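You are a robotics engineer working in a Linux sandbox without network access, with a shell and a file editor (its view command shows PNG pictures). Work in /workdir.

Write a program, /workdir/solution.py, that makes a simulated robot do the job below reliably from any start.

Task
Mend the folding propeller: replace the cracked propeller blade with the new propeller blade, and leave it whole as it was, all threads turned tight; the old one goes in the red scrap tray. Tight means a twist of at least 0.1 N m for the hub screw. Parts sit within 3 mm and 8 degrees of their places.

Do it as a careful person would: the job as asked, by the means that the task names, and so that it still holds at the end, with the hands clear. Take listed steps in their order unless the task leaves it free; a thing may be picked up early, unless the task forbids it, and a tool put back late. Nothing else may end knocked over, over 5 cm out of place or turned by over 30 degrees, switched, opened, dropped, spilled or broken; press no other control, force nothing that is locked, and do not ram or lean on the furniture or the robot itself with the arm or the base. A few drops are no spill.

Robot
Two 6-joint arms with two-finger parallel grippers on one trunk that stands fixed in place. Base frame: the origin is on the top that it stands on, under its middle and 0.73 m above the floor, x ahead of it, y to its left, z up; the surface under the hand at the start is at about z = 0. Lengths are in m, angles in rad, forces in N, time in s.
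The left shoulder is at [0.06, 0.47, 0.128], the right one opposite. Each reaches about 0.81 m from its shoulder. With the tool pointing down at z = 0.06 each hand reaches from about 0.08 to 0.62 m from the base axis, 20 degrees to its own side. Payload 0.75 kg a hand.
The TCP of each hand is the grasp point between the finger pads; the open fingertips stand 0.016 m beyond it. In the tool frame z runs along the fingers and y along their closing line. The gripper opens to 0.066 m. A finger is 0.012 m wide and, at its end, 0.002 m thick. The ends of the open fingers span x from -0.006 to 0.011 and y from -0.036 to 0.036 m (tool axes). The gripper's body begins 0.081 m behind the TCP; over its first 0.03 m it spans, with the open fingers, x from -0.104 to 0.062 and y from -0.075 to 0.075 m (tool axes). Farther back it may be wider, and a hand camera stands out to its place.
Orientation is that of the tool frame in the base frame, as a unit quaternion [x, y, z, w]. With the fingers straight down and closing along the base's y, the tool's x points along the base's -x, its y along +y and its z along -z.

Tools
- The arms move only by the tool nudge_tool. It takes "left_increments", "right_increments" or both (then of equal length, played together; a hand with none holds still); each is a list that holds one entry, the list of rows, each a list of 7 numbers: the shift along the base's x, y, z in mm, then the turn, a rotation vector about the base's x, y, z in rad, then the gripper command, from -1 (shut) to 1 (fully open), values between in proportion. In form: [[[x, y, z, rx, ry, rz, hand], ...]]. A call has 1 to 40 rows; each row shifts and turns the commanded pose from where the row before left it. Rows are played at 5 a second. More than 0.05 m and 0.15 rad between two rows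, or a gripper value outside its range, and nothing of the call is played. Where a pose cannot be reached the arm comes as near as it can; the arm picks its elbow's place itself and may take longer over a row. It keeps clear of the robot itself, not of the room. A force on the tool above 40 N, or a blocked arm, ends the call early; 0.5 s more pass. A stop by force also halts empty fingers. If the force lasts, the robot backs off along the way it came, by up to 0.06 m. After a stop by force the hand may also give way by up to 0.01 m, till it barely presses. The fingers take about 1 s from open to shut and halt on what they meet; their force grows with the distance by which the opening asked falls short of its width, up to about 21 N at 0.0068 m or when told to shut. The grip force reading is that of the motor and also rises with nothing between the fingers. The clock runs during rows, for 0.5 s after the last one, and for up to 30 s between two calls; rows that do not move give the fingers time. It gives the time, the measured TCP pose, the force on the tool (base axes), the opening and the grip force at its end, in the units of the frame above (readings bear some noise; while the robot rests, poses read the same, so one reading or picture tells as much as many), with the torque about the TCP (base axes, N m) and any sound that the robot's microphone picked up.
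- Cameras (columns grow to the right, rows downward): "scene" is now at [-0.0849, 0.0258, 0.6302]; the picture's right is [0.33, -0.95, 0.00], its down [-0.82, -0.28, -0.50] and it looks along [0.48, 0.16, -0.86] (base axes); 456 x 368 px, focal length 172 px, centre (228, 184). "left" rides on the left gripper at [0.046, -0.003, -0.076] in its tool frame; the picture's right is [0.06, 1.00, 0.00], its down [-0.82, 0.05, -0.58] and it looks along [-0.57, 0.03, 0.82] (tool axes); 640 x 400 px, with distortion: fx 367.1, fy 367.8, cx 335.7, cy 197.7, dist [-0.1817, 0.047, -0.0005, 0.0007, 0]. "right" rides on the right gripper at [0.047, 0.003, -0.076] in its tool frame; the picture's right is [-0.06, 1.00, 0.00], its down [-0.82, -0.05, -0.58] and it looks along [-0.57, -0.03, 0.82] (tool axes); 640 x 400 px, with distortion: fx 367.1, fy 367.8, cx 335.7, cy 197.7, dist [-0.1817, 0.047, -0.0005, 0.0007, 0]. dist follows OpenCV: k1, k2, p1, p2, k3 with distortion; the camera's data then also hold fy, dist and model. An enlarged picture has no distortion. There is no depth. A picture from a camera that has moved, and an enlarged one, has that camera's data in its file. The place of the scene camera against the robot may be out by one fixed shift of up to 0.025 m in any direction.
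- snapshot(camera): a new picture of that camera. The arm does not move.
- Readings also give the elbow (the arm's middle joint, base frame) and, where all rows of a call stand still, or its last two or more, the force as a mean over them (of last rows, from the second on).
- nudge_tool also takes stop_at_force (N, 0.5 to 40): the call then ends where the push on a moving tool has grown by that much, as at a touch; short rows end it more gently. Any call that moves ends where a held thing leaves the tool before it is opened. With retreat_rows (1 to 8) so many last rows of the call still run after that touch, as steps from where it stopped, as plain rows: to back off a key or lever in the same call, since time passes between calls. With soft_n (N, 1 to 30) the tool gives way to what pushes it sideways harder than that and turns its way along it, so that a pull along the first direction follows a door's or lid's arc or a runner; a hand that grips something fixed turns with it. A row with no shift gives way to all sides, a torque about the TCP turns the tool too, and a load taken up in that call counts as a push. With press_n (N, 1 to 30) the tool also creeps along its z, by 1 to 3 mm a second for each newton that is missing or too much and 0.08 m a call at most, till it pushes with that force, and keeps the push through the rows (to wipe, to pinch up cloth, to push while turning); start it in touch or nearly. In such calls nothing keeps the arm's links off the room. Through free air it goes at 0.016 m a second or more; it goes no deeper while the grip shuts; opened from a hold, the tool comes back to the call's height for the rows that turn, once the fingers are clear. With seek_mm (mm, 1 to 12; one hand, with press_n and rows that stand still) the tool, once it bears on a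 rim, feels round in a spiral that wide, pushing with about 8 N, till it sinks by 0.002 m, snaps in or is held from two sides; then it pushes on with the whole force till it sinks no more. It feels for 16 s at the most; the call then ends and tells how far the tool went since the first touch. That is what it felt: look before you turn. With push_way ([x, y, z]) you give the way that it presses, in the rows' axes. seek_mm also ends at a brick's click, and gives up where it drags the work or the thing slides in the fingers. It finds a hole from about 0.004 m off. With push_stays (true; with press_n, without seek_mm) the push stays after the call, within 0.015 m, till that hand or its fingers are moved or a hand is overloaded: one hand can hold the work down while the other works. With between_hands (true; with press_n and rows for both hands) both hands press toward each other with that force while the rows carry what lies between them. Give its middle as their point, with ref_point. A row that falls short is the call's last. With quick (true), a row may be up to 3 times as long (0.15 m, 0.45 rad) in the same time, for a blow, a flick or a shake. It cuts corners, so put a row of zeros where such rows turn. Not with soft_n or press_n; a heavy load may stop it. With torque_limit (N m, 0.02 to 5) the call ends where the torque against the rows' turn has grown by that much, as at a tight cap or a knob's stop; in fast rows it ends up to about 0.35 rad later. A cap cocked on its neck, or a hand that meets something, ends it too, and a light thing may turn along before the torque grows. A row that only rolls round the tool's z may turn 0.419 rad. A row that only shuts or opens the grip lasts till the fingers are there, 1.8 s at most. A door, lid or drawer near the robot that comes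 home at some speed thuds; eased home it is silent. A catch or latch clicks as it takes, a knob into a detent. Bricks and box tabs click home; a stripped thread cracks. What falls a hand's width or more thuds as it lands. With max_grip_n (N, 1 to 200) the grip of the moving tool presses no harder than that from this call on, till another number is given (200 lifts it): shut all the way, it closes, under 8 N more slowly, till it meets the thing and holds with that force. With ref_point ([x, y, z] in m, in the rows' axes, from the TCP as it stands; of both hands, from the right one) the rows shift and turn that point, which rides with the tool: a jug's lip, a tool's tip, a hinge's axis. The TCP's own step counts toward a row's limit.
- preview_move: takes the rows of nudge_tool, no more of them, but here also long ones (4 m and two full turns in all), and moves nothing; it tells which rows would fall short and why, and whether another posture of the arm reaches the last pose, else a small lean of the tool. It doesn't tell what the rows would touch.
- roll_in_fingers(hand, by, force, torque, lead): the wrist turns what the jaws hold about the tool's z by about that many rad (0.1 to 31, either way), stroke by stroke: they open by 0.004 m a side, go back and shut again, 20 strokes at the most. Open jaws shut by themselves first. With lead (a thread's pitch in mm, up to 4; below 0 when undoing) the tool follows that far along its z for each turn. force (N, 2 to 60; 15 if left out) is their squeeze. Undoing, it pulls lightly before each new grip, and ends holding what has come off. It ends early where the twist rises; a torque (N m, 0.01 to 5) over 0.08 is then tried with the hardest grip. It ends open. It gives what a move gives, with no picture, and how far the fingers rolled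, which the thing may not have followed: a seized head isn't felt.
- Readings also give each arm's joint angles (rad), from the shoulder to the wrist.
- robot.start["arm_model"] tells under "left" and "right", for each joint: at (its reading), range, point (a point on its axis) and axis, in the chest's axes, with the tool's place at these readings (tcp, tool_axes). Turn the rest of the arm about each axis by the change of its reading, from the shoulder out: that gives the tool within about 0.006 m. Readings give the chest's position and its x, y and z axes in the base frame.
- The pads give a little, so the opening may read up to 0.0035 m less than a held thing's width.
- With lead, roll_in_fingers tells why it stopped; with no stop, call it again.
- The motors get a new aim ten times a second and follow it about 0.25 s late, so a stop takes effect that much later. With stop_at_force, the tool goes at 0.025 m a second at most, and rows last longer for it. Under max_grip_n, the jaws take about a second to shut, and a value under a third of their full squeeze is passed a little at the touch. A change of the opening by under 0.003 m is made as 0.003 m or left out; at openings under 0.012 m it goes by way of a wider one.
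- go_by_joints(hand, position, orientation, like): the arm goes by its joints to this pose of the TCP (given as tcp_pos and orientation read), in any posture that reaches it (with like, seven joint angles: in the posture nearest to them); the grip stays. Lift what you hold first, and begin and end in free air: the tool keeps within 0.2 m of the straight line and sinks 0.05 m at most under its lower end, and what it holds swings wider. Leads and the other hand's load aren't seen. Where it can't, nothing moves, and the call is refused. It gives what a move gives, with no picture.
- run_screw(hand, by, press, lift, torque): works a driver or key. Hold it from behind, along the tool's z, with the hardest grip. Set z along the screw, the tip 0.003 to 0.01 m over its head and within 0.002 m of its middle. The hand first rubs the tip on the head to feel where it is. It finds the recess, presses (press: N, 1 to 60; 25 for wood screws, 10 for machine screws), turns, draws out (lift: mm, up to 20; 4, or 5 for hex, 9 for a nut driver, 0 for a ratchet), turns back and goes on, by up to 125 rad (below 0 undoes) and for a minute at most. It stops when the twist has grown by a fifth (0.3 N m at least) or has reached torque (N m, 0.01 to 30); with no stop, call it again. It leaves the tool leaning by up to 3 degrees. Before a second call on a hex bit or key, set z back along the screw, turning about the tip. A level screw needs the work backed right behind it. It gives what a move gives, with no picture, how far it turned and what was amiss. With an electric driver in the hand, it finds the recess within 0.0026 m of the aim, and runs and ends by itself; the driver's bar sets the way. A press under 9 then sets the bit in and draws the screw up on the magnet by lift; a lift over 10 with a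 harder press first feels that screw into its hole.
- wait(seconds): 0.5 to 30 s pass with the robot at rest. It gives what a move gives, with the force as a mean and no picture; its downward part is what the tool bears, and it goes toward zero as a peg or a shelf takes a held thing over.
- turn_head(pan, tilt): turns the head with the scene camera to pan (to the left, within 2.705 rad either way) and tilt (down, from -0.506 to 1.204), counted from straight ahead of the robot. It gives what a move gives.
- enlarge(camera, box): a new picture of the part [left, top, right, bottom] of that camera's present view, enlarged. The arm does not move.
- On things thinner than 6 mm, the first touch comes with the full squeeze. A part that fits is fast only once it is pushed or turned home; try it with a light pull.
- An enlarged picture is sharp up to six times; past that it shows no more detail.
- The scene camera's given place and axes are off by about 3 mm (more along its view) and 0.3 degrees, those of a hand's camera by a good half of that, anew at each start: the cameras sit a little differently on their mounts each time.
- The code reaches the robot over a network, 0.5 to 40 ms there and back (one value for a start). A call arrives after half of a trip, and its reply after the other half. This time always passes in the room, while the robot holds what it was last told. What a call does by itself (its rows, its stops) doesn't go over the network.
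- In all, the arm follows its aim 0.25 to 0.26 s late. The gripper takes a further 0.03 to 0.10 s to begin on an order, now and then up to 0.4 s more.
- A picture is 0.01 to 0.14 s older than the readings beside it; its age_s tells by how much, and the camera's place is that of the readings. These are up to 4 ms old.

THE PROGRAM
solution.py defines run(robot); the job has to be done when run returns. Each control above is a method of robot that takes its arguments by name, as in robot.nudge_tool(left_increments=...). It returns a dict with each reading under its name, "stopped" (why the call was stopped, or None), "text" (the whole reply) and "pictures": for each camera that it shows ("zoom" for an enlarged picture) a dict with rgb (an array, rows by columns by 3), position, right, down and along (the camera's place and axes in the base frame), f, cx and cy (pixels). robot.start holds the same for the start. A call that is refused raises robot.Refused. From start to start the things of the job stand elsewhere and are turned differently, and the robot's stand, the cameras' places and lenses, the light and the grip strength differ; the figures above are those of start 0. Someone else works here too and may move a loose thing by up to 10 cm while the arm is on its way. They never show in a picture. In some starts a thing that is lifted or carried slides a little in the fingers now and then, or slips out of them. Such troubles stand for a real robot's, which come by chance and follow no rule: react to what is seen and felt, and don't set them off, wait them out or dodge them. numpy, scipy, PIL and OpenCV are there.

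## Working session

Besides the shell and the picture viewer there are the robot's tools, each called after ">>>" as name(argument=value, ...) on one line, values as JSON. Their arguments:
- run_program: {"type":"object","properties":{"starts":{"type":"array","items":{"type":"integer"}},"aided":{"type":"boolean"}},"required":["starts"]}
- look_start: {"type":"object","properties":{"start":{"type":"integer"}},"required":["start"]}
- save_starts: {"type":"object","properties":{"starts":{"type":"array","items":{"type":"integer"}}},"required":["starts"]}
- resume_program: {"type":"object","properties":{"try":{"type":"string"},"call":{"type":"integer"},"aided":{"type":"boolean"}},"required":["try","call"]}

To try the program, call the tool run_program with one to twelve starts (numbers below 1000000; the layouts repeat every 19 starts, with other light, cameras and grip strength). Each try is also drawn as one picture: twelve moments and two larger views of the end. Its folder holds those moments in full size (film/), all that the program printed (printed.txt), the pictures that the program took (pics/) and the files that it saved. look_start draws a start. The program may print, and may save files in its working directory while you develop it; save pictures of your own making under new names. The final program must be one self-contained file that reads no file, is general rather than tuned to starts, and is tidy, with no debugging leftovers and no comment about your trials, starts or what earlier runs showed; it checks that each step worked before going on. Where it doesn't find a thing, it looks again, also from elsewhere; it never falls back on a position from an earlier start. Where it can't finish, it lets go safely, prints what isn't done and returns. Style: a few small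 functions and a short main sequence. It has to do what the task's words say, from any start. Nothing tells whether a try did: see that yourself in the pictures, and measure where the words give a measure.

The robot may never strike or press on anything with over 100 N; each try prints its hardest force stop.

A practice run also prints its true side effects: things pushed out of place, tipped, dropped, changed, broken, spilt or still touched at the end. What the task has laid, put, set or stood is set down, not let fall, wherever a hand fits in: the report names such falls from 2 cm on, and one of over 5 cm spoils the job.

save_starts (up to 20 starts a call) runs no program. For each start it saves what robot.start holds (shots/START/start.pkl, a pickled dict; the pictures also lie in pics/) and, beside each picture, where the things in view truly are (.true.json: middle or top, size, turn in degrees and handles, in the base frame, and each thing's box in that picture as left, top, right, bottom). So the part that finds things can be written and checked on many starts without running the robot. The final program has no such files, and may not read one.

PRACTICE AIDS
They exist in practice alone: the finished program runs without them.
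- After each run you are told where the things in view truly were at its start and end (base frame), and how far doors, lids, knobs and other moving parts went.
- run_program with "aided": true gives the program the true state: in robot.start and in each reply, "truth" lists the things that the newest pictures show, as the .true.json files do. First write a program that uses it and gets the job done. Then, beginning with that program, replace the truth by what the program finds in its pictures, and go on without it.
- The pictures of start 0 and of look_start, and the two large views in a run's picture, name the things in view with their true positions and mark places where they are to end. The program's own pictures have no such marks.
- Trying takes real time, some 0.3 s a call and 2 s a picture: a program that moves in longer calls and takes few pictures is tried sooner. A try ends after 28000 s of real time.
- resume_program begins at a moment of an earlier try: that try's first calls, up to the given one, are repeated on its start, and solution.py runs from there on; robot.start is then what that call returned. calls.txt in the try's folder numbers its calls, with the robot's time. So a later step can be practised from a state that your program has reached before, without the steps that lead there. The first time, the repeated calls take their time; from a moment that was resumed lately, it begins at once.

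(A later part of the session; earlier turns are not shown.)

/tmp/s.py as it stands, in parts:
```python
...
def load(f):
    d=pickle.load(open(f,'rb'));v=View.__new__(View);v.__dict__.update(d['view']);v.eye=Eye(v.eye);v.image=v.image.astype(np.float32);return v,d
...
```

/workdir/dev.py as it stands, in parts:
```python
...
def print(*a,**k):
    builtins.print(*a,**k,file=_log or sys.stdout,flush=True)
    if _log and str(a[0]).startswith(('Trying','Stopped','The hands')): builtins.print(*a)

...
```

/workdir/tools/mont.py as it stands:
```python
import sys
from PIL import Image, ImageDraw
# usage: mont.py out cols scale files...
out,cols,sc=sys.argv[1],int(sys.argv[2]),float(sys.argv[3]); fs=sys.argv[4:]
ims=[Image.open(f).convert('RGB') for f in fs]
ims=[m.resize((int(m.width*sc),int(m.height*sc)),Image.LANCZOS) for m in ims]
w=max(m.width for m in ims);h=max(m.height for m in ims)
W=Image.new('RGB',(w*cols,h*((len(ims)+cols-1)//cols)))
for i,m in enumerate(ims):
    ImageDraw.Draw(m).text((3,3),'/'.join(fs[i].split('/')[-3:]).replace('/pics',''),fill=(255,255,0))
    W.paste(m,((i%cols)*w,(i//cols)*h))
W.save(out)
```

>>> run_program(starts=[5,24,43,3,10,18], aided=true)

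```text
start 5: the program ran to its end; ended at 521 s after 411 calls; force stops 0; side effects: none; picture: runs/089_start5/film.png
truly, at the start (base frame, m): propeller blade middle [0.305, 0.046, 0.067], turned 90.0 degrees; propeller blade middle [0.061, 0.144, 0.005], turned 33.0 degrees; hub plate middle [0.305, -0.05, 0.08], turned -90.0 degrees; spinner cap middle [0.305, -0.05, 0.094], turned -90.0 degrees; cracked propeller blade middle [0.305, -0.146, 0.067], turned -90.0 degrees; scrap top [0.42, 0.17, 0.004], turned -90.0 degrees; screw block middle [0.402, -0.201, 0.004], turned -113.0 degrees; red scrap tray middle [0.42, 0.17, 0.011], turned -90.0 degrees; cross screwdriver middle [0.134, -0.133, 0.015], turned 118.0 degrees; propeller leaflet middle [0.594, -0.029, 0.133], turned -90.0 degrees; camera lens middle [0.41, 0.405, 0.015], turned -90.0 degrees; lens cap middle [0.225, 0.405, 0.006], turned -90.0 degrees; gimbal yoke middle [0.57, -0.38, 0.033], turned -92.0 degrees; large silver thumb nut middle [0.225, 0.48, 0.007], turned -90.0 degrees
truly, at the end (base frame, m): propeller blade middle [0.305, 0.046, 0.067], turned 90.0 degrees; propeller blade middle [0.205, 0.261, 0.005], turned 116.0 degrees; spinner cap middle [0.305, -0.05, 0.094], turned -90.0 degrees; cracked propeller blade middle [0.305, -0.146, 0.067], turned -90.0 degrees; scrap top [0.42, 0.17, 0.004], turned -90.0 degrees; lens cap middle [0.225, 0.405, 0.006], turned -90.0 degrees; red scrap tray middle [0.42, 0.17, 0.011], turned -90.0 degrees; large silver thumb nut middle [0.225, 0.48, 0.007], turned -90.0 degrees; screw block middle [0.402, -0.201, 0.004], turned -113.0 degrees; cross screwdriver middle [0.134, -0.133, 0.015], turned 118.0 degrees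; gimbal yoke middle [0.57, -0.38, 0.033], turned -92.0 degrees; pan motor middle [0.225, 0.555, 0.01], turned -90.0 degrees; propeller leaflet middle [0.594, -0.029, 0.133], turned -90.0 degrees

start 24: the program ran to its end; ended at 498 s after 415 calls; force stops 0; side effects: none; picture: runs/089_start24/film.png
truly, at the start (base frame, m): propeller blade middle [0.305, 0.046, 0.067], turned 90.0 degrees; propeller blade middle [0.061, 0.144, 0.005], turned 33.0 degrees; hub plate middle [0.305, -0.05, 0.08], turned -90.0 degrees; spinner cap middle [0.305, -0.05, 0.094], turned -90.0 degrees; cracked propeller blade middle [0.305, -0.146, 0.067], turned -90.0 degrees; scrap top [0.42, 0.17, 0.004], turned -90.0 degrees; screw block middle [0.402, -0.201, 0.004], turned -113.0 degrees; cross screwdriver middle [0.134, -0.133, 0.015], turned 118.0 degrees; propeller leaflet middle [0.594, -0.029, 0.133], turned -90.0 degrees; red scrap tray middle [0.42, 0.17, 0.011], turned -90.0 degrees; gimbal yoke middle [0.57, -0.38, 0.033], turned -92.0 degrees; lens cap middle [0.225, 0.405, 0.006], turned -90.0 degrees
truly, at the end (base frame, m): propeller blade middle [0.305, 0.046, 0.067], turned 90.0 degrees; propeller blade middle [0.171, 0.179, 0.002], turned 70.0 degrees; spinner cap middle [0.305, -0.05, 0.094], turned -90.0 degrees; cracked propeller blade middle [0.305, -0.146, 0.067], turned -90.0 degrees; scrap top [0.42, 0.17, 0.004], turned -90.0 degrees; cross screwdriver middle [0.134, -0.133, 0.015], turned 118.0 degrees; screw block middle [0.402, -0.201, 0.004], turned -113.0 degrees; red scrap tray middle [0.42, 0.17, 0.011], turned -90.0 degrees; lens cap middle [0.225, 0.405, 0.006], turned -90.0 degrees; gimbal yoke middle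 [0.57, -0.38, 0.033], turned -92.0 degrees; large silver thumb nut middle [0.225, 0.48, 0.007], turned -90.0 degrees; camera lens middle [0.41, 0.405, 0.015], turned -90.0 degrees; pan motor middle [0.225, 0.555, 0.01], turned -90.0 degrees; propeller leaflet middle [0.594, -0.029, 0.133], turned -90.0 degrees

start 43: the program ran to its end; ended at 499 s after 414 calls; force stops 0; side effects: none; picture: runs/089_start43/film.png
truly, at the start (base frame, m): propeller blade middle [0.305, 0.046, 0.067], turned 90.0 degrees; propeller blade middle [0.061, 0.144, 0.005], turned 33.0 degrees; hub plate middle [0.305, -0.05, 0.08], turned -90.0 degrees; spinner cap middle [0.305, -0.05, 0.094], turned -90.0 degrees; cracked propeller blade middle [0.305, -0.146, 0.067], turned -90.0 degrees; scrap top [0.42, 0.17, 0.004], turned -90.0 degrees; red scrap tray middle [0.42, 0.17, 0.011], turned -90.0 degrees; screw block middle [0.402, -0.201, 0.004], turned -113.0 degrees; cross screwdriver middle [0.134, -0.133, 0.015], turned 118.0 degrees; propeller leaflet middle [0.594, -0.029, 0.133], turned -90.0 degrees; camera lens middle [0.41, 0.405, 0.015], turned -90.0 degrees; lens cap middle [0.225, 0.405, 0.006], turned -90.0 degrees; gimbal yoke middle [0.57, -0.38, 0.033], turned -92.0 degrees; large silver thumb nut middle [0.225, 0.48, 0.007], turned -90.0 degrees; survey camera middle [0.41, 0.515, 0.022], turned -90.0 degrees
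truly, at the end (base frame, m): propeller blade middle [0.305, 0.046, 0.067], turned 90.0 degrees; propeller blade middle [0.17, 0.156, 0.005], turned 32.0 degrees; spinner cap middle [0.305, -0.05, 0.094], turned -90.0 degrees; cracked propeller blade middle [0.305, -0.146, 0.067], turned -90.0 degrees; scrap top [0.42, 0.17, 0.004], turned -90.0 degrees; lens cap middle [0.225, 0.405, 0.006], turned -90.0 degrees; camera lens middle [0.41, 0.405, 0.015], turned -90.0 degrees; large silver thumb nut middle [0.225, 0.48, 0.007], turned -90.0 degrees; screw block middle [0.402, -0.201, 0.004], turned -113.0 degrees; survey camera middle [0.41, 0.515, 0.022], turned -90.0 degrees; red scrap tray middle [0.42, 0.17, 0.011], turned -90.0 degrees; pan motor middle [0.225, 0.555, 0.01], turned -90.0 degrees; cross screwdriver middle [0.134, -0.133, 0.015], turned 118.0 degrees; gimbal yoke middle [0.57, -0.38, 0.033], turned -92.0 degrees; gimbal mounting plate middle [0.31, 0.68, 0.024], turned -90.0 degrees; propeller leaflet middle [0.594, -0.029, 0.133], turned -90.0 degrees

start 3: the program ran to its end; ended at 428 s after 418 calls; force stops 0; side effects: none; picture: runs/089_start3/film.png
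truly, at the start (base frame, m): propeller blade middle [0.255, 0.046, 0.067], turned 90.0 degrees; propeller blade middle [0.19, 0.233, 0.005], turned -125.0 degrees; hub plate middle [0.255, -0.05, 0.08], turned -90.0 degrees; spinner cap middle [0.255, -0.05, 0.094], turned -90.0 degrees; cracked propeller blade middle [0.255, -0.146, 0.067], turned -90.0 degrees; scrap top [0.347, 0.028, 0.004], turned -89.0 degrees; propeller leaflet middle [0.519, 0.016, 0.133], turned -92.0 degrees; red scrap tray middle [0.347, 0.028, 0.011], turned -89.0 degrees; screw block middle [0.347, -0.211, 0.004], turned -62.0 degrees; cross screwdriver middle [0.115, -0.156, 0.015], turned 61.0 degrees; camera lens middle [0.36, 0.405, 0.015], turned -90.0 degrees; gimbal yoke middle [0.52, -0.38, 0.033], turned -92.0 degrees; lens cap middle [0.175, 0.405, 0.006], turned -90.0 degrees
truly, at the end (base frame, m): propeller blade middle [0.255, 0.046, 0.067], turned 90.0 degrees; propeller blade middle [0.234, 0.177, 0.005], turned -158.0 degrees; hub plate middle [0.255, -0.05, 0.08], turned -90.0 degrees; spinner cap middle [0.255, -0.05, 0.094], turned -90.0 degrees; cracked propeller blade middle [0.255, -0.146, 0.067], turned -90.0 degrees; scrap top [0.347, 0.028, 0.004], turned -89.0 degrees; red scrap tray middle [0.347, 0.028, 0.011], turned -89.0 degrees; camera lens middle [0.36, 0.405, 0.015], turned -90.0 degrees; lens cap middle [0.175, 0.405, 0.006], turned -90.0 degrees; screw block middle [0.347, -0.211, 0.004], turned -62.0 degrees; propeller leaflet middle [0.519, 0.016, 0.133], turned -92.0 degrees; gimbal yoke middle [0.52, -0.38, 0.033], turned -92.0 degrees; large silver thumb nut middle [0.175, 0.48, 0.007], turned -90.0 degrees; cross screwdriver middle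 [0.115, -0.156, 0.015], turned 61.0 degrees; survey camera middle [0.36, 0.515, 0.022], turned -90.0 degrees; pan motor middle [0.175, 0.555, 0.01], turned -90.0 degrees

start 10: the program ran to its end; ended at 436 s after 323 calls; force stops 0; side effects: none; picture: runs/089_start10/film.png
truly, at the start (base frame, m): propeller blade middle [0.305, -0.004, 0.067], turned 90.0 degrees; propeller blade middle [0.228, 0.184, 0.005], turned 71.0 degrees; hub plate middle [0.305, -0.1, 0.08], turned -90.0 degrees; spinner cap middle [0.305, -0.1, 0.094], turned -90.0 degrees; cracked propeller blade middle [0.305, -0.196, 0.067], turned -90.0 degrees; scrap top [0.42, 0.12, 0.004], turned -90.0 degrees; red scrap tray middle [0.42, 0.12, 0.011], turned -90.0 degrees; screw block middle [0.4, -0.156, 0.004], turned -108.0 degrees; cross screwdriver middle [0.143, -0.237, 0.015], turned 109.0 degrees; propeller leaflet middle [0.583, -0.066, 0.133], turned -89.0 degrees; camera lens middle [0.41, 0.355, 0.015], turned -90.0 degrees; lens cap middle [0.225, 0.355, 0.006], turned -90.0 degrees; gimbal yoke middle [0.57, -0.43, 0.033], turned -92.0 degrees
truly, at the end (base frame, m): propeller blade middle [0.305, -0.004, 0.067], turned 90.0 degrees; propeller blade middle [0.189, 0.224, 0.002], turned 102.0 degrees; spinner cap middle [0.305, -0.1, 0.094], turned -90.0 degrees; cracked propeller blade middle [0.305, -0.196, 0.067], turned -90.0 degrees; scrap top [0.42, 0.12, 0.004], turned -90.0 degrees; cross screwdriver middle [0.143, -0.237, 0.015], turned 109.0 degrees; screw block middle [0.4, -0.156, 0.004], turned -108.0 degrees; camera lens middle [0.41, 0.355, 0.015], turned -90.0 degrees; pan motor middle [0.225, 0.505, 0.01], turned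 -90.0 degrees; red scrap tray middle [0.42, 0.12, 0.011], turned -90.0 degrees; gimbal yoke middle [0.57, -0.43, 0.033], turned -92.0 degrees; survey camera middle [0.41, 0.465, 0.022], turned -90.0 degrees; propeller leaflet middle [0.583, -0.066, 0.133], turned -89.0 degrees
CRASH Refused('row 1 steps farther than a row can; nothing moved')

start 18: the program ran to its end; ended at 79 s after 83 calls; force stops 0; side effects: none; picture: runs/089_start18/film.png
truly, at the start (base frame, m): propeller blade middle [0.305, -0.004, 0.067], turned 90.0 degrees; propeller blade middle [0.186, 0.161, 0.005], turned 144.0 degrees; hub plate middle [0.305, -0.1, 0.08], turned -90.0 degrees; spinner cap middle [0.305, -0.1, 0.094], turned -90.0 degrees; cracked propeller blade middle [0.305, -0.196, 0.067], turned -90.0 degrees; scrap top [0.42, 0.12, 0.004], turned -90.0 degrees; red scrap tray middle [0.42, 0.12, 0.011], turned -90.0 degrees; screw block middle [0.406, -0.13, 0.004], turned -117.0 degrees; propeller leaflet middle [0.594, -0.055, 0.133], turned -90.0 degrees; cross screwdriver middle [0.11, -0.225, 0.015], turned 91.0 degrees; camera lens middle [0.41, 0.355, 0.015], turned -90.0 degrees; lens cap middle [0.225, 0.355, 0.006], turned -90.0 degrees; gimbal yoke middle [0.57, -0.43, 0.033], turned -92.0 degrees; large silver thumb nut middle [0.225, 0.43, 0.007], turned -90.0 degrees
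truly, at the end (base frame, m): propeller blade middle [0.305, -0.004, 0.067], turned 90.0 degrees; propeller blade middle [0.145, 0.156, 0.005], turned 161.0 degrees; hub plate middle [0.305, -0.1, 0.08], turned -90.0 degrees; spinner cap middle [0.305, -0.1, 0.094], turned -90.0 degrees; cracked propeller blade middle [0.305, -0.196, 0.067], turned -90.0 degrees; scrap top [0.42, 0.12, 0.004], turned -90.0 degrees; lens cap middle [0.225, 0.355, 0.006], turned -90.0 degrees; camera lens middle [0.41, 0.355, 0.015], turned -90.0 degrees; large silver thumb nut middle [0.225, 0.43, 0.007], turned -90.0 degrees; survey camera middle [0.41, 0.465, 0.022], turned -90.0 degrees; pan motor middle [0.225, 0.505, 0.01], turned -90.0 degrees; cross screwdriver middle [0.11, -0.225, 0.015], turned 91.0 degrees; screw block middle [0.406, -0.13, 0.004], turned -117.0 degrees; red scrap tray middle [0.42, 0.12, 0.011], turned -90.0 degrees; gimbal yoke middle [0.57, -0.43, 0.033], turned -92.0 degrees; gimbal mounting plate middle [0.31, 0.63, 0.024], turned -90.0 degrees
CRASH Failure('the new blade was not found')
```

```bash
cd /workdir && for s in 5 24 43 3 10 18; do echo "-- $s"; grep -E 'TRIAL|mishap|!!' runs/089_start$s/log.txt | sed 's/TRIAL //' | cut -c1-230; done; tail -12 runs/089_start10/log.txt | cut -c1-200; grep locate runs/089_start18/log.txt | cut -c1-120
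```

```text
-- 5
x104 p0.45 f0 d-3 side 1 g8 drag 120 | z -1.8 F2 -> z 6.9 F15 gap 1.6 -> 1.6 z 21.4 20.1 [(61, 144, 5, 33, 0)] [(31, 78), (30, 79), (15, 104)] [(169, 209, 2, 62, 174)]
x104 p0.00 f0 d-2 side -1 g13 drag -40 | z -0.4 F4 -> z 1.5 F14 gap 23.0 -> 0.8 z 23.9 24.2 [(169, 209, 2, 62, 174)] [(16, 114), (16, 95), (2, 174)] [(161, 179, 2, 42, 174)]
x76 p0.45 f0 d-3 side -1 g8 drag -40 | z -2.7 F-2 -> z 2.1 F12 gap 16.0 -> 1.6 z 23.6 23.3 [(161, 179, 2, 42, 174)] [(16, 119), (17, 104), (16, 120)] [(157, 138, 5, 43, 0)]
x104 p0.00 f0 d-2 side 1 g8 drag 53 | z -0.6 F0 -> z 3.6 F12 gap 17.5 -> 1.2 z 21.0 20.2 [(157, 138, 5, 43, 0)] [(17, 76), (17, 78), (14, 108)] [(180, 180, 5, 46, 0)]
x104 p0.00 f0 d-2 side 1 g8 drag -40 | z -0.7 F2 -> z 2.6 F13 gap 19.1 -> 1.2 z 21.3 21.6 [(180, 180, 5, 46, 0)] [(17, 74), (17, 75), (17, 69)] [(147, 154, 5, 28, 0)]
x104 p0.45 f0 d-2 side -1 g8 drag 38 | z -1.2 F-1 -> z 4.1 F12 gap 11.7 -> 1.2 z 18.8 20.3 [(147, 154, 5, 28, 0)] [(18, 78), (19, 79), (2, 174)] [(185, 168, 2, 43, 174)]
x104 p0.25 f0 d-3 side 1 g8 drag -40 | z -1.9 F-2 -> z 1.3 F13 gap 14.8 -> 0.8 z 19.9 21.3 [(185, 168, 2, 43, 174)] [(17, 101), (17, 101), (15, 72)] [(144, 145, 2, 44, 174)]
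x104 p0.25 f0 d-3 side 1 g13 drag 58 | z -2.1 F3 -> z 5.1 F13 gap 1.6 -> 1.6 z 18.6 17.7 [(144, 145, 2, 44, 174)] [(29, 101), (28, 101), (15, 72)] [(183, 194, 5, 86, 0)]
x104 p0.45 f1 d-2 side -1 g8 drag 45 | z -0.9 F-1 -> z 4.1 F11 gap 13.3 -> 0.8 z 21.4 21.3 [(183, 194, 5, 86, 0)] [(17, 80), (18, 81), (14, 112)] [(193, 233, 2, 96, 174)]
x76 p0.45 f0 d-2 side -1 g13 drag 40 | z -1.1 F-3 -> z 1.3 F4 gap 0.0 -> 0.0 z 21.0 19.7 [(193, 233, 2, 96, 174)] [(2, 174), (2, 174), (2, 174)] [(203, 231, 2, 100, 174)]
x104 p0.00 f1 d-3 side 1 g13 drag 34 | z -1.3 F8 -> z 0.2 F14 gap 23.0 -> 0.8 z 22.2 22.7 [(203, 231, 2, 100, 174)] [(16, 108), (17, 101), (14, 66)] [(205, 261, 5, 116, 0)]
-- 24
x104 p0.45 f0 d-2 side 1 g8 drag 120 | z -1.7 F-2 -> z 6.1 F10 gap 1.5 -> 1.5 z 20.5 20.2 [(61, 144, 5, 33, 0)] [(30, 78), (31, 78), (15, 104)] [(150, 226, 5, 38, 0)]
x104 p0.45 f0 d-2 side -1 g13 drag -40 | z -1.2 F1 -> z 4.7 F20 gap 11.4 -> 0.9 z 21.5 20.4 [(150, 226, 5, 38, 0)] [(19, 79), (18, 79), (14, 110)] [(123, 195, 2, 47, 174)]
x104 p0.25 f0 d-3 side -1 g8 drag 37 | z -2.0 F4 -> z 3.2 F18 gap 13.9 -> 0.9 z 20.4 21.3 [(123, 195, 2, 47, 174)] [(18, 101), (19, 101), (15, 73)] [(158, 216, 5, 60, 0)]
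x104 p0.00 f0 d-3 side 1 g8 drag -40 | z -1.0 F8 -> z 2.0 F23 gap 21.3 -> 1.1 z 20.6 19.4 [(158, 216, 5, 60, 0)] [(19, 75), (17, 76), (17, 68)] [(135, 183, 5, 37, 0)]
x76 p0.25 f0 d-3 side -1 g8 drag 35 | z -2.0 F6 -> z 4.8 F16 gap 15.6 -> 1.3 z 22.0 22.0 [(135, 183, 5, 37, 0)] [(17, 72), (17, 72), (17, 65)] [(170, 186, 2, 40, 174)]
x76 p0.45 f0 d-2 side 1 g13 drag -40 | z -1.8 F-2 -> z 4.4 F13 gap 12.1 -> 1.1 z 23.1 23.0 [(170, 186, 2, 40, 174)] [(16, 117), (17, 105), (17, 95)] [(136, 169, 2, 32, 174)]
x104 p0.00 f1 d-2 side 1 g8 drag 40 | z -1.3 F-0 -> z -1.3 F1 gap 27.5 -> 27.5 z 19.1 21.4 [(136, 169, 2, 32, 174)] [(23, 173), (25, 173)] [(170, 192, 2, 32, 174)]
x104 p0.25 f0 d-3 side 1 g13 drag -40 | z -2.1 F-1 -> z 4.6 F21 gap 11.9 -> 1.1 z 20.4 19.4 [(170, 192, 2, 32, 174)] [(19, 104), (18, 103), (15, 72)] [(135, 174, 5, 66, 0)]
x104 p0.00 f0 d-2 side 1 g13 drag 54 | z -1.4 F2 -> z 5.2 F15 gap 15.0 -> 1.1 z 21.4 21.1 [(135, 174, 5, 66, 0)] [(17, 75), (17, 75), (5, 0)] [(155, 223, 5, 45, 0)]
x104 p0.45 f0 d-3 side -1 g13 drag -40 | z -2.8 F1 -> z -1.8 F2 gap 1.5 -> 1.3 z 19.2 19.6 [(155, 223, 5, 45, 0)] [(30, 80), (31, 80), (15, 106)] [(136, 195, 2, 61, 174)]
x104 p0.45 f0 d-3 side -1 g13 drag 32 | z -3.2 F0 -> z 6.7 F17 gap 1.5 -> 1.5 z 19.8 20.7 [(136, 195, 2, 61, 174)] [(28, 101), (30, 101), (15, 71)] [(165, 219, 5, 73, 0)]
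x104 p0.00 f1 d-2 side -1 g8 drag -40 | z -0.3 F9 -> z 2.3 F19 gap 18.7 -> 1.1 z 21.1 20.4 [(165, 219, 5, 73, 0)] [(17, 79), (17, 78), (17, 49)] [(171, 179, 2, 70, 174)]
-- 43
x104 p0.45 f0 d-3 side 1 g13 drag 119 | z -2.9 F2 -> z 4.3 F14 gap 12.7 -> 0.9 z 21.7 18.5 [(61, 144, 5, 33, 0)] [(21, 75), (19, 76), (5, 0)] [(162, 210, 5, 13, 0)]
x76 p0.25 f0 d-2 side -1 g8 drag -40 | z -1.8 F-1 -> z 2.9 F12 gap 17.2 -> 1.5 z 22.6 22.9 [(162, 210, 5, 13, 0)] [(17, 67), (17, 71), (17, 62)] [(138, 181, 2, 16, 174)]
x104 p0.25 f0 d-2 side 1 g13 drag 32 | z -1.2 F-1 -> z 0.9 F4 gap 0.0 -> 0.0 z 19.6 20.6 [(138, 181, 2, 16, 174)] [(2, 174), (2, 174), (2, 174)] [(139, 178, 2, 13, 174)]
x76 p0.00 f1 d-3 side 1 g8 drag 33 | z -1.9 F4 -> z 1.6 F13 gap 21.9 -> 1.8 z 24.0 25.1 [(139, 178, 2, 13, 174)] [(16, 120), (16, 103), (17, 96)] [(160, 187, 2, 0, 174)]
x76 p0.25 f0 d-2 side -1 g8 drag -40 | z -1.4 F-1 -> z 2.1 F11 gap 15.0 -> 1.6 z 22.6 26.6 [(160, 187, 2, 0, 174)] [(14, 131), (17, 106), (17, 101)] [(136, 162, 5, 3, 0)]
x104 p0.00 f1 d-3 side -1 g8 drag 38 | z -0.9 F6 -> z 2.6 F16 gap 18.4 -> 0.9 z 21.3 22.3 [(136, 162, 5, 3, 0)] [(17, 76), (18, 76), (5, 0)] [(174, 161, 5, -16, 0)]
x104 p0.00 f0 d-2 side -1 g13 drag -40 | z -1.2 F-2 -> z 4.2 F11 gap 14.7 -> 1.0 z 21.9 21.8 [(174, 161, 5, -16, 0)] [(18, 75), (17, 76), (5, 0)] [(139, 172, 5, -39, 0)]
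x76 p0.00 f0 d-2 side -1 g8 drag 47 | z -1.6 F-4 -> z 5.2 F12 gap 16.5 -> 1.4 z 23.7 23.5 [(139, 172, 5, -39, 0)] [(17, 71), (17, 74), (17, 66)] [(160, 128, 2, -38, 174)]
x104 p0.00 f0 d-2 side 1 g13 drag -40 | z -1.4 F-1 -> z 5.2 F9 gap 11.3 -> 0.4 z 23.3 24.5 [(160, 128, 2, -38, 174)] [(16, 112), (16, 101), (15, 72)] [(139, 154, 5, 4, 0)]
x104 p0.00 f1 d-3 side 1 g8 drag 35 | z -0.7 F8 -> z 3.8 F14 gap 17.0 -> 1.1 z 21.0 20.4 [(139, 154, 5, 4, 0)] [(17, 79), (18, 80), (14, 109)] [(167, 173, 5, 11, 0)]
x104 p0.00 f1 d-2 side -1 g13 drag -40 | z -1.1 F1 -> z 3.9 F13 gap 15.5 -> 0.9 z 21.9 21.8 [(167, 173, 5, 11, 0)] [(17, 76), (17, 79), (13, 113)] [(130, 156, 2, 19, 174)]
x104 p0.00 f0 d-3 side -1 g13 drag 49 | z -1.9 F4 -> z 1.0 F14 gap 20.6 -> 0.7 z 23.5 21.9 [(130, 156, 2, 19, 174)] [(16, 111), (17, 105), (15, 70)] [(170, 156, 5, 32, 0)]
-- 3
x104 p0.00 f1 d-2 side -1 g13 drag 40 | z 0.5 F5 -> z 0.1 F4 gap 0.0 -> 0.0 z 21.7 20.1 [(190, 233, 5, -125, 0)] [(5, 0), (5, 0), (5, 0)] [(275, 223, 5, -141, 0)]
x76 p0.25 f1 d-2 side 1 g8 drag 63 | z -1.1 F-2 -> z 6.6 F16 gap 15.6 -> 3.0 z 20.8 22.6 [(275, 223, 5, -141, 0)] [(16, 57), (17, 77), (17, 73)] [(234, 177, 5, -158, 0)]
-- 10
x104 p0.00 f0 d-3 side 1 g8 drag -40 | z 0.4 F12 -> z 3.5 F18 gap 18.1 -> 0.9 z 22.6 22.2 [(228, 184, 5, 71, 0)] [(17, 75), (17, 79), (14, 109)] [(207, 150, 5, 67, 0)]
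x76 p0.00 f0 d-2 side -1 g13 drag 41 | z -1.3 F-1 -> z 7.8 F16 gap 12.5 -> 1.4 z 22.7 22.7 [(207, 150, 5, 67, 0)] [(17, 71), (17, 71), (17, 63)] [(240, 177, 2, 69, 174)]
x104 p0.25 f0 d-3 side 1 g8 drag -40 | z -2.5 F0 -> z 4.4 F16 gap 10.7 -> 0.6 z 20.7 20.8 [(240, 177, 2, 69, 174)] [(18, 101), (18, 100), (15, 72)] [(193, 140, 2, 89, 174)]
x104 p0.45 f0 d-3 side 1 g8 drag 49 | z -2.6 F-2 -> z 4.9 F14 gap 11.1 -> 1.3 z 22.4 21.9 [(193, 140, 2, 89, 174)] [(27, 100), (25, 100), (5, 0)] [(207, 194, 5, 103, 0)]
x104 p0.45 f1 d-3 side -1 g8 drag 40 | z -1.5 F3 -> z 4.2 F17 gap 13.3 -> 0.6 z 20.5 20.7 [(207, 194, 5, 103, 0)] [(17, 78), (18, 79), (14, 111)] [(207, 232, 2, 112, 174)]
x104 p0.00 f1 d-2 side -1 g13 drag -32 | z -1.0 F3 -> z -1.0 F3 gap 27.4 -> 27.4 z 20.4 20.1 [(207, 232, 2, 112, 174)] [(23, 173), (23, 173)] [(220, 202, 2, 113, 174)]
x104 p0.00 f0 d-3 side 1 g8 drag 40 | z -1.3 F4 -> z 2.8 F15 gap 17.2 -> 0.9 z 23.5 24.3 [(220, 202, 2, 113, 174)] [(16, 117), (17, 103), (15, 74)] [(189, 224, 2, 102, 174)]
x104 p0.45 f0 d-3 side 1 g13 drag -36 | z 21.4 F-6 -> z 22.1 F-5 gap 0.0 -> 0.0 z 44.9 48.0 [(189, 224, 2, 102, 174)] [(2, 174), (2, 174), (2, 174)] [(189, 224, 2, 102, 174)]
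-- 18
x104 p0.25 f1 d-3 side 1 g8 drag 40 | z -0.9 F4 -> z 5.7 F17 gap 12.8 -> 0.8 z 22.7 22.3 [(186, 161, 5, 144, 0)] [(18, 79), (17, 80), (14, 110)] [(145, 156, 5, 161, 0)]
  File "solution.py", line 497, in send
    stop = self.take(self.robot.nudge_tool(**{self.side + '_increments': [rows]}, **options))['stopped']
                     ~~~~~~~~~~~~~~~~~~~~~^^^^^^^^^^^^^^^^^^^^^^^^^^^^^^^^^^^^^^^^^^^^^^^^^^
  File "solution.py", line 1387, in g
    r=f(**a)
           ~~~~~~~~~~~~^^
Refused: row 1 steps farther than a row can; nothing moved

locate propeller jig 0.99 [ 298.  -104.     0.     0.     0.     0.5]
locate scrap tray 1.00 [414.  114.    0.    0.    0.   84.7]
locate new blade 0.89 [242.  108.    0.    0.    0.  142.9]
locate new blade 0.80 [215.4 126.9   0.    0.    0.  160.9]
locate new blade 0.76 [217.4 132.9   0.    0.    0.  162.9]
locate new blade 0.80 [215.4 128.9   0.    0.    0.  160.9]
```

```bash
cd /workdir
tail -8 runs/089_start10/calls.txt | cut -c1-330; grep -n -B12 Traceback runs/089_start10/log.txt | cut -c1-200 | tail -8; grep -A14 Traceback runs/089_start10/log.txt | grep -E 'in [a-z_]+$'; ls runs/089_start18/*locate*; python3 tools/mont.py /tmp/a.png 2 1.3 $(ls runs/089_start18/*locate.png | tail -4); ls runs/089_start*/*side* | sed 's/.*_side//' | sort | uniq -c
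```

```text
315 426.9 s snapshot
316 428.9 s nudge_tool
317 428.9 s snapshot
318 430.3 s nudge_tool
319 430.3 s snapshot
320 434.1 s nudge_tool
321 435.8 s nudge_tool
322 435.9 s snapshot
54-TRIAL x104 p0.00 f0 d-3 side 1 g8 drag 40 | z -1.3 F4 -> z 2.8 F15 gap 17.2 -> 0.9 z 23.5 24.3 [(220, 202, 2, 113, 174)] [(16, 117), (17, 103), (15, 74)] [(189, 224, 2, 102, 174)]
55-locate new blade 1.00 [209.9 148.7   0.    0.    0.  102.8]
56-  agree new blade [1. 1. 1. 1.]
57-  agree new blade [1. 1. 1.]
58-  agree new blade [1. 1. 1.]
59-  agree new blade [1. 1.]
60-TRIAL x104 p0.45 f0 d-3 side 1 g13 drag -36 | z 21.4 F-6 -> z 22.1 F-5 gap 0.0 -> 0.0 z 44.9 48.0 [(189, 224, 2, 102, 174)] [(2, 174), (2, 174), (2, 174)] [(189, 224, 2, 102, 174)]
61:Traceback (most recent call last):
  File "solution.py", line 1427, in run
  File "solution.py", line 1464, in main
  File "solution.py", line 1451, in trial
  File "solution.py", line 714, in rise
  File "solution.py", line 552, in go
runs/089_start18/v003_locate.png
runs/089_start18/v005_locate.png
runs/089_start18/v007_locate.png
runs/089_start18/v014_locate.png
runs/089_start18/v015_locate.png
runs/089_start18/v016_locate.png
      7 89_0.png
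     10 89_174.png
```

View /tmp/a.png

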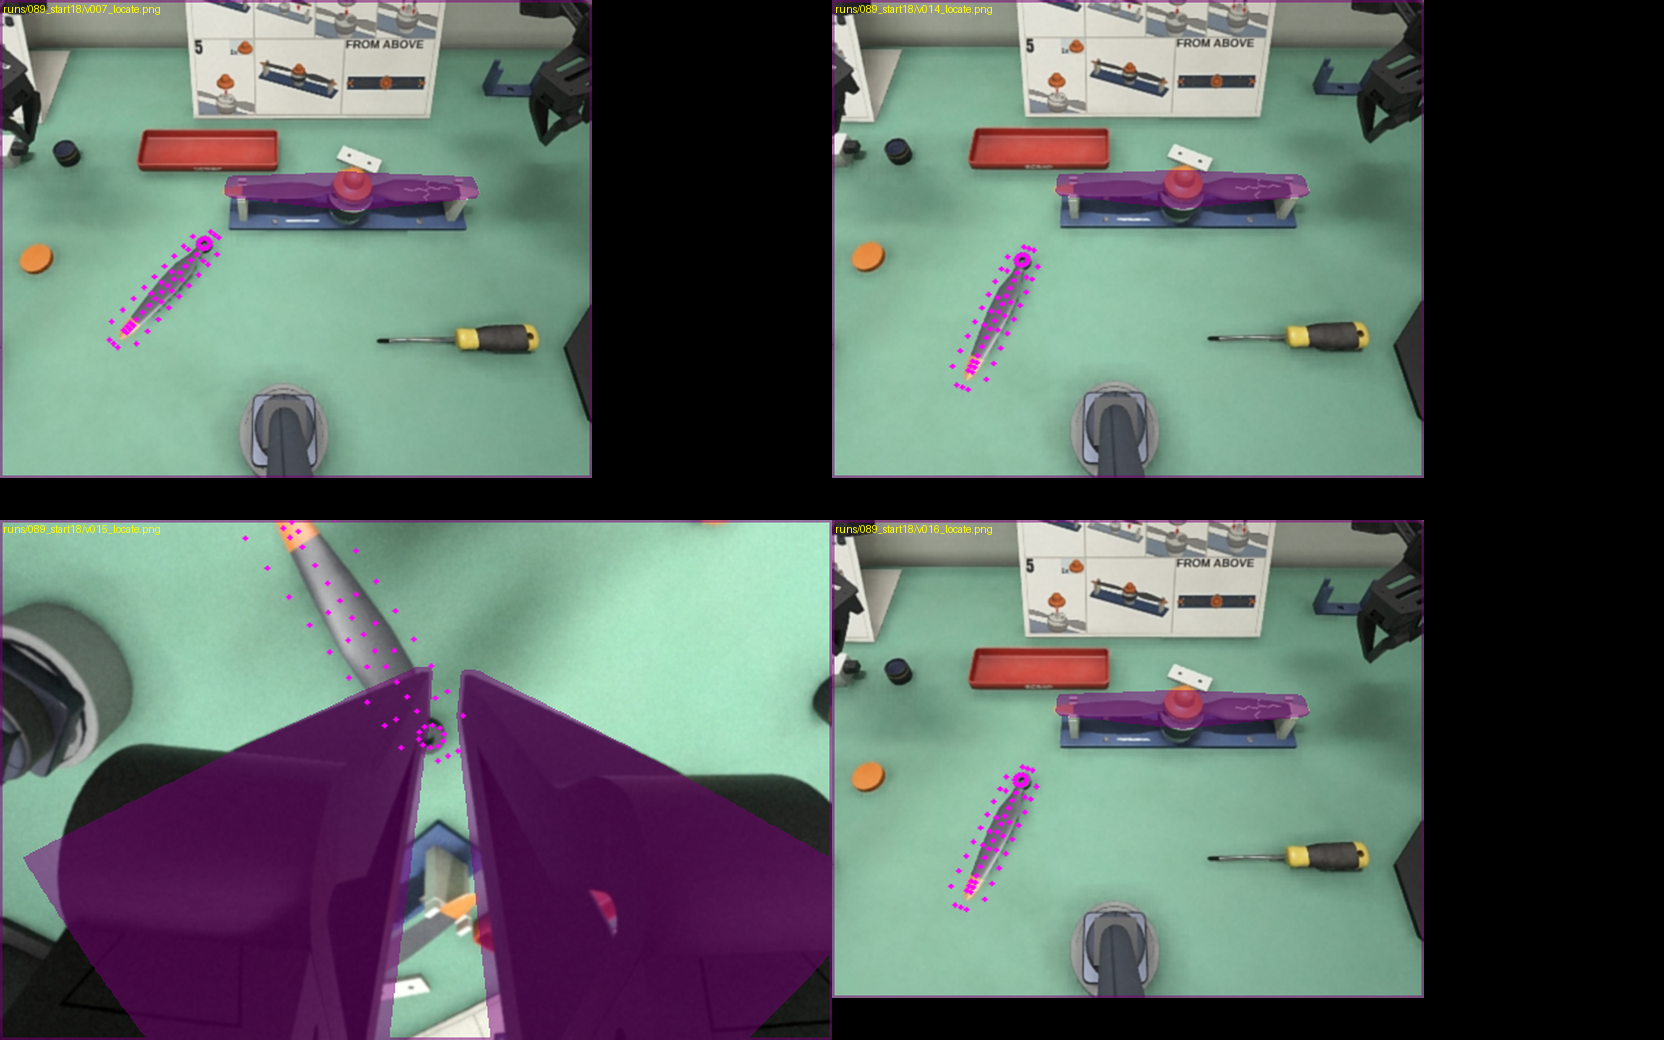

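```bash
cd /workdir && python3 tools/mont.py /tmp/a.png 3 0.75 $(ls runs/089_start*/*side89_0.png | head -3) $(ls runs/089_start*/*side89_174.png | sed -n '1p;5p;9p')
```

```text
(no output)
```

View /tmp/a.png

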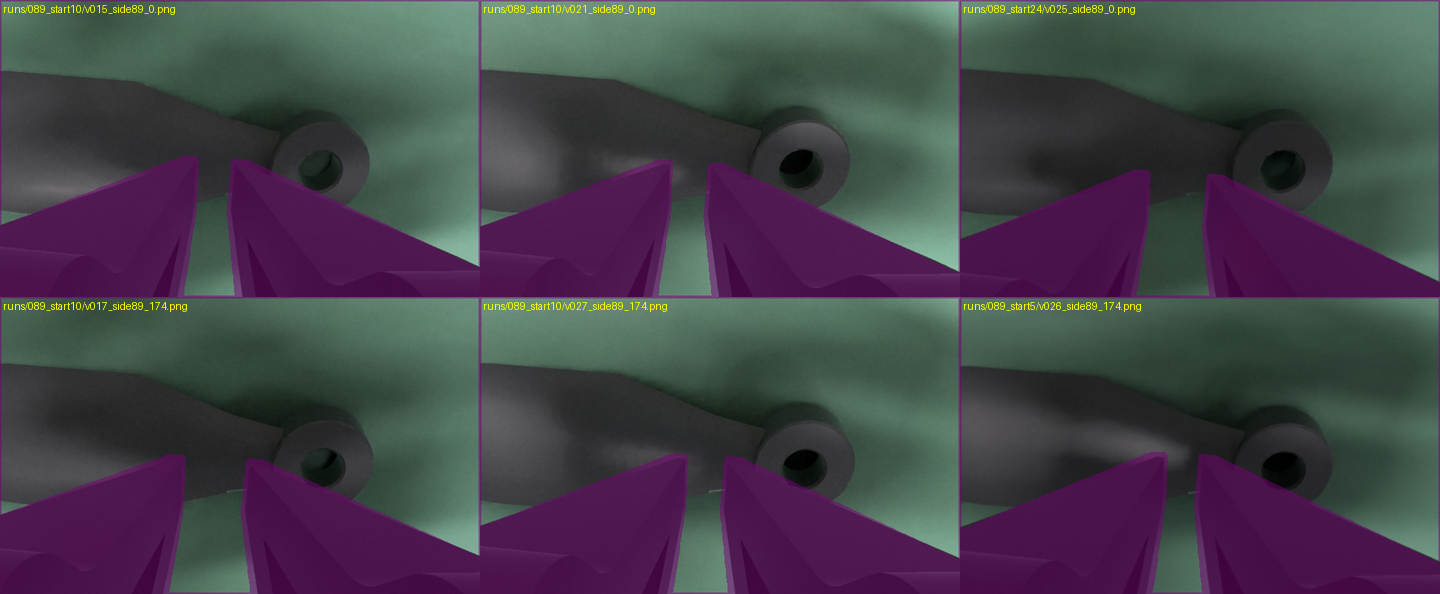

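>>> save_starts(starts=[900,901,902,903,904,905,906,907,908,909,910,911,912,913,914,915,916,917,918,919])

```text
shots/900: start.pkl, pics/000_scene.true.json, pics/000_right.true.json, pics/000_left.true.json
shots/901: start.pkl, pics/000_scene.true.json, pics/000_right.true.json, pics/000_left.true.json
shots/902: start.pkl, pics/000_scene.true.json, pics/000_right.true.json, pics/000_left.true.json
shots/903: start.pkl, pics/000_scene.true.json, pics/000_right.true.json, pics/000_left.true.json
shots/904: start.pkl, pics/000_scene.true.json, pics/000_right.true.json, pics/000_left.true.json
shots/905: start.pkl, pics/000_scene.true.json, pics/000_right.true.json, pics/000_left.true.json
shots/906: start.pkl, pics/000_scene.true.json, pics/000_right.true.json, pics/000_left.true.json
shots/907: start.pkl, pics/000_scene.true.json, pics/000_right.true.json, pics/000_left.true.json
shots/908: start.pkl, pics/000_scene.true.json, pics/000_right.true.json, pics/000_left.true.json
shots/909: start.pkl, pics/000_scene.true.json, pics/000_right.true.json, pics/000_left.true.json
shots/910: start.pkl, pics/000_scene.true.json, pics/000_right.true.json, pics/000_left.true.json
shots/911: start.pkl, pics/000_scene.true.json, pics/000_right.true.json, pics/000_left.true.json
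shots/912: start.pkl, pics/000_scene.true.json, pics/000_right.true.json, pics/000_left.true.json
shots/913: start.pkl, pics/000_scene.true.json, pics/000_right.true.json, pics/000_left.true.json
shots/914: start.pkl, pics/000_scene.true.json, pics/000_right.true.json, pics/000_left.true.json
shots/915: start.pkl, pics/000_scene.true.json, pics/000_right.true.json, pics/000_left.true.json
shots/916: start.pkl, pics/000_scene.true.json, pics/000_right.true.json, pics/000_left.true.json
shots/917: start.pkl, pics/000_scene.true.json, pics/000_right.true.json, pics/000_left.true.json
shots/918: start.pkl, pics/000_scene.true.json, pics/000_right.true.json, pics/000_left.true.json
shots/919: start.pkl, pics/000_scene.true.json, pics/000_right.true.json, pics/000_left.true.json
```

>>> save_starts(starts=[920,921,922,923,924,925,926,927,928,929,930,931,932,933,934,935,936,937,938,939])

```text
shots/920: start.pkl, pics/000_scene.true.json, pics/000_right.true.json, pics/000_left.true.json
shots/921: start.pkl, pics/000_scene.true.json, pics/000_right.true.json, pics/000_left.true.json
shots/922: start.pkl, pics/000_scene.true.json, pics/000_right.true.json, pics/000_left.true.json
shots/923: start.pkl, pics/000_scene.true.json, pics/000_right.true.json, pics/000_left.true.json
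shots/924: start.pkl, pics/000_scene.true.json, pics/000_right.true.json, pics/000_left.true.json
shots/925: start.pkl, pics/000_scene.true.json, pics/000_right.true.json, pics/000_left.true.json
shots/926: start.pkl, pics/000_scene.true.json, pics/000_right.true.json, pics/000_left.true.json
shots/927: start.pkl, pics/000_scene.true.json, pics/000_right.true.json, pics/000_left.true.json
shots/928: start.pkl, pics/000_scene.true.json, pics/000_right.true.json, pics/000_left.true.json
shots/929: start.pkl, pics/000_scene.true.json, pics/000_right.true.json, pics/000_left.true.json
shots/930: start.pkl, pics/000_scene.true.json, pics/000_right.true.json, pics/000_left.true.json
shots/931: start.pkl, pics/000_scene.true.json, pics/000_right.true.json, pics/000_left.true.json
shots/932: start.pkl, pics/000_scene.true.json, pics/000_right.true.json, pics/000_left.true.json
shots/933: start.pkl, pics/000_scene.true.json, pics/000_right.true.json, pics/000_left.true.json
shots/934: start.pkl, pics/000_scene.true.json, pics/000_right.true.json, pics/000_left.true.json
shots/935: start.pkl, pics/000_scene.true.json, pics/000_right.true.json, pics/000_left.true.json
shots/936: start.pkl, pics/000_scene.true.json, pics/000_right.true.json, pics/000_left.true.json
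shots/937: start.pkl, pics/000_scene.true.json, pics/000_right.true.json, pics/000_left.true.json
shots/938: start.pkl, pics/000_scene.true.json, pics/000_right.true.json, pics/000_left.true.json
shots/939: start.pkl, pics/000_scene.true.json, pics/000_right.true.json, pics/000_left.true.json
```

```bash
cd /workdir; python3 tools/mont.py /tmp/a.png 6 0.55 $(for s in $(seq 900 929); do echo shots/$s/pics/000_scene.png; done); python3 -c "
import json;d=json.load(open('shots/900/pics/000_scene.true.json'));print(str(d)[:700])"; ls runs/086_start22/pics | head -8
```

```text
{'time_s': 0.0, 'things': [{'name': 'propeller blade', 'centre': [0.355, 0.046, 0.067], 'size': [0.18, 0.033, 0.01], 'yaw': 90.0, 'tilt': 0, 'foot_top_z': [0.062, 0.072], 'box': [194, 161, 248, 170]}, {'name': 'propeller blade', 'centre': [0.173, 0.041, 0.005], 'size': [0.18, 0.033, 0.01], 'yaw': -155.0, 'tilt': 0, 'foot_top_z': [0.0, 0.01], 'box': [208, 202, 235, 259]}, {'name': 'hub plate', 'centre': [0.355, -0.05, 0.08], 'size': [0.054, 0.054, 0.016], 'yaw': -90.0, 'tilt': 0, 'foot_top_z': [0.072, 0.088]}, {'name': 'spinner cap', 'centre': [0.355, -0.05, 0.094], 'size': [0.055, 0.055, 0.035], 'yaw': -90.0, 'tilt': 0, 'foot_top_z': [0.076, 0.112], 'box': [246, 155, 265, 172]}, {'name': 'cr
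000_left.json
000_left.png
000_right.json
000_right.png
000_scene.json
000_scene.png
018_scene.json
018_scene.png
```

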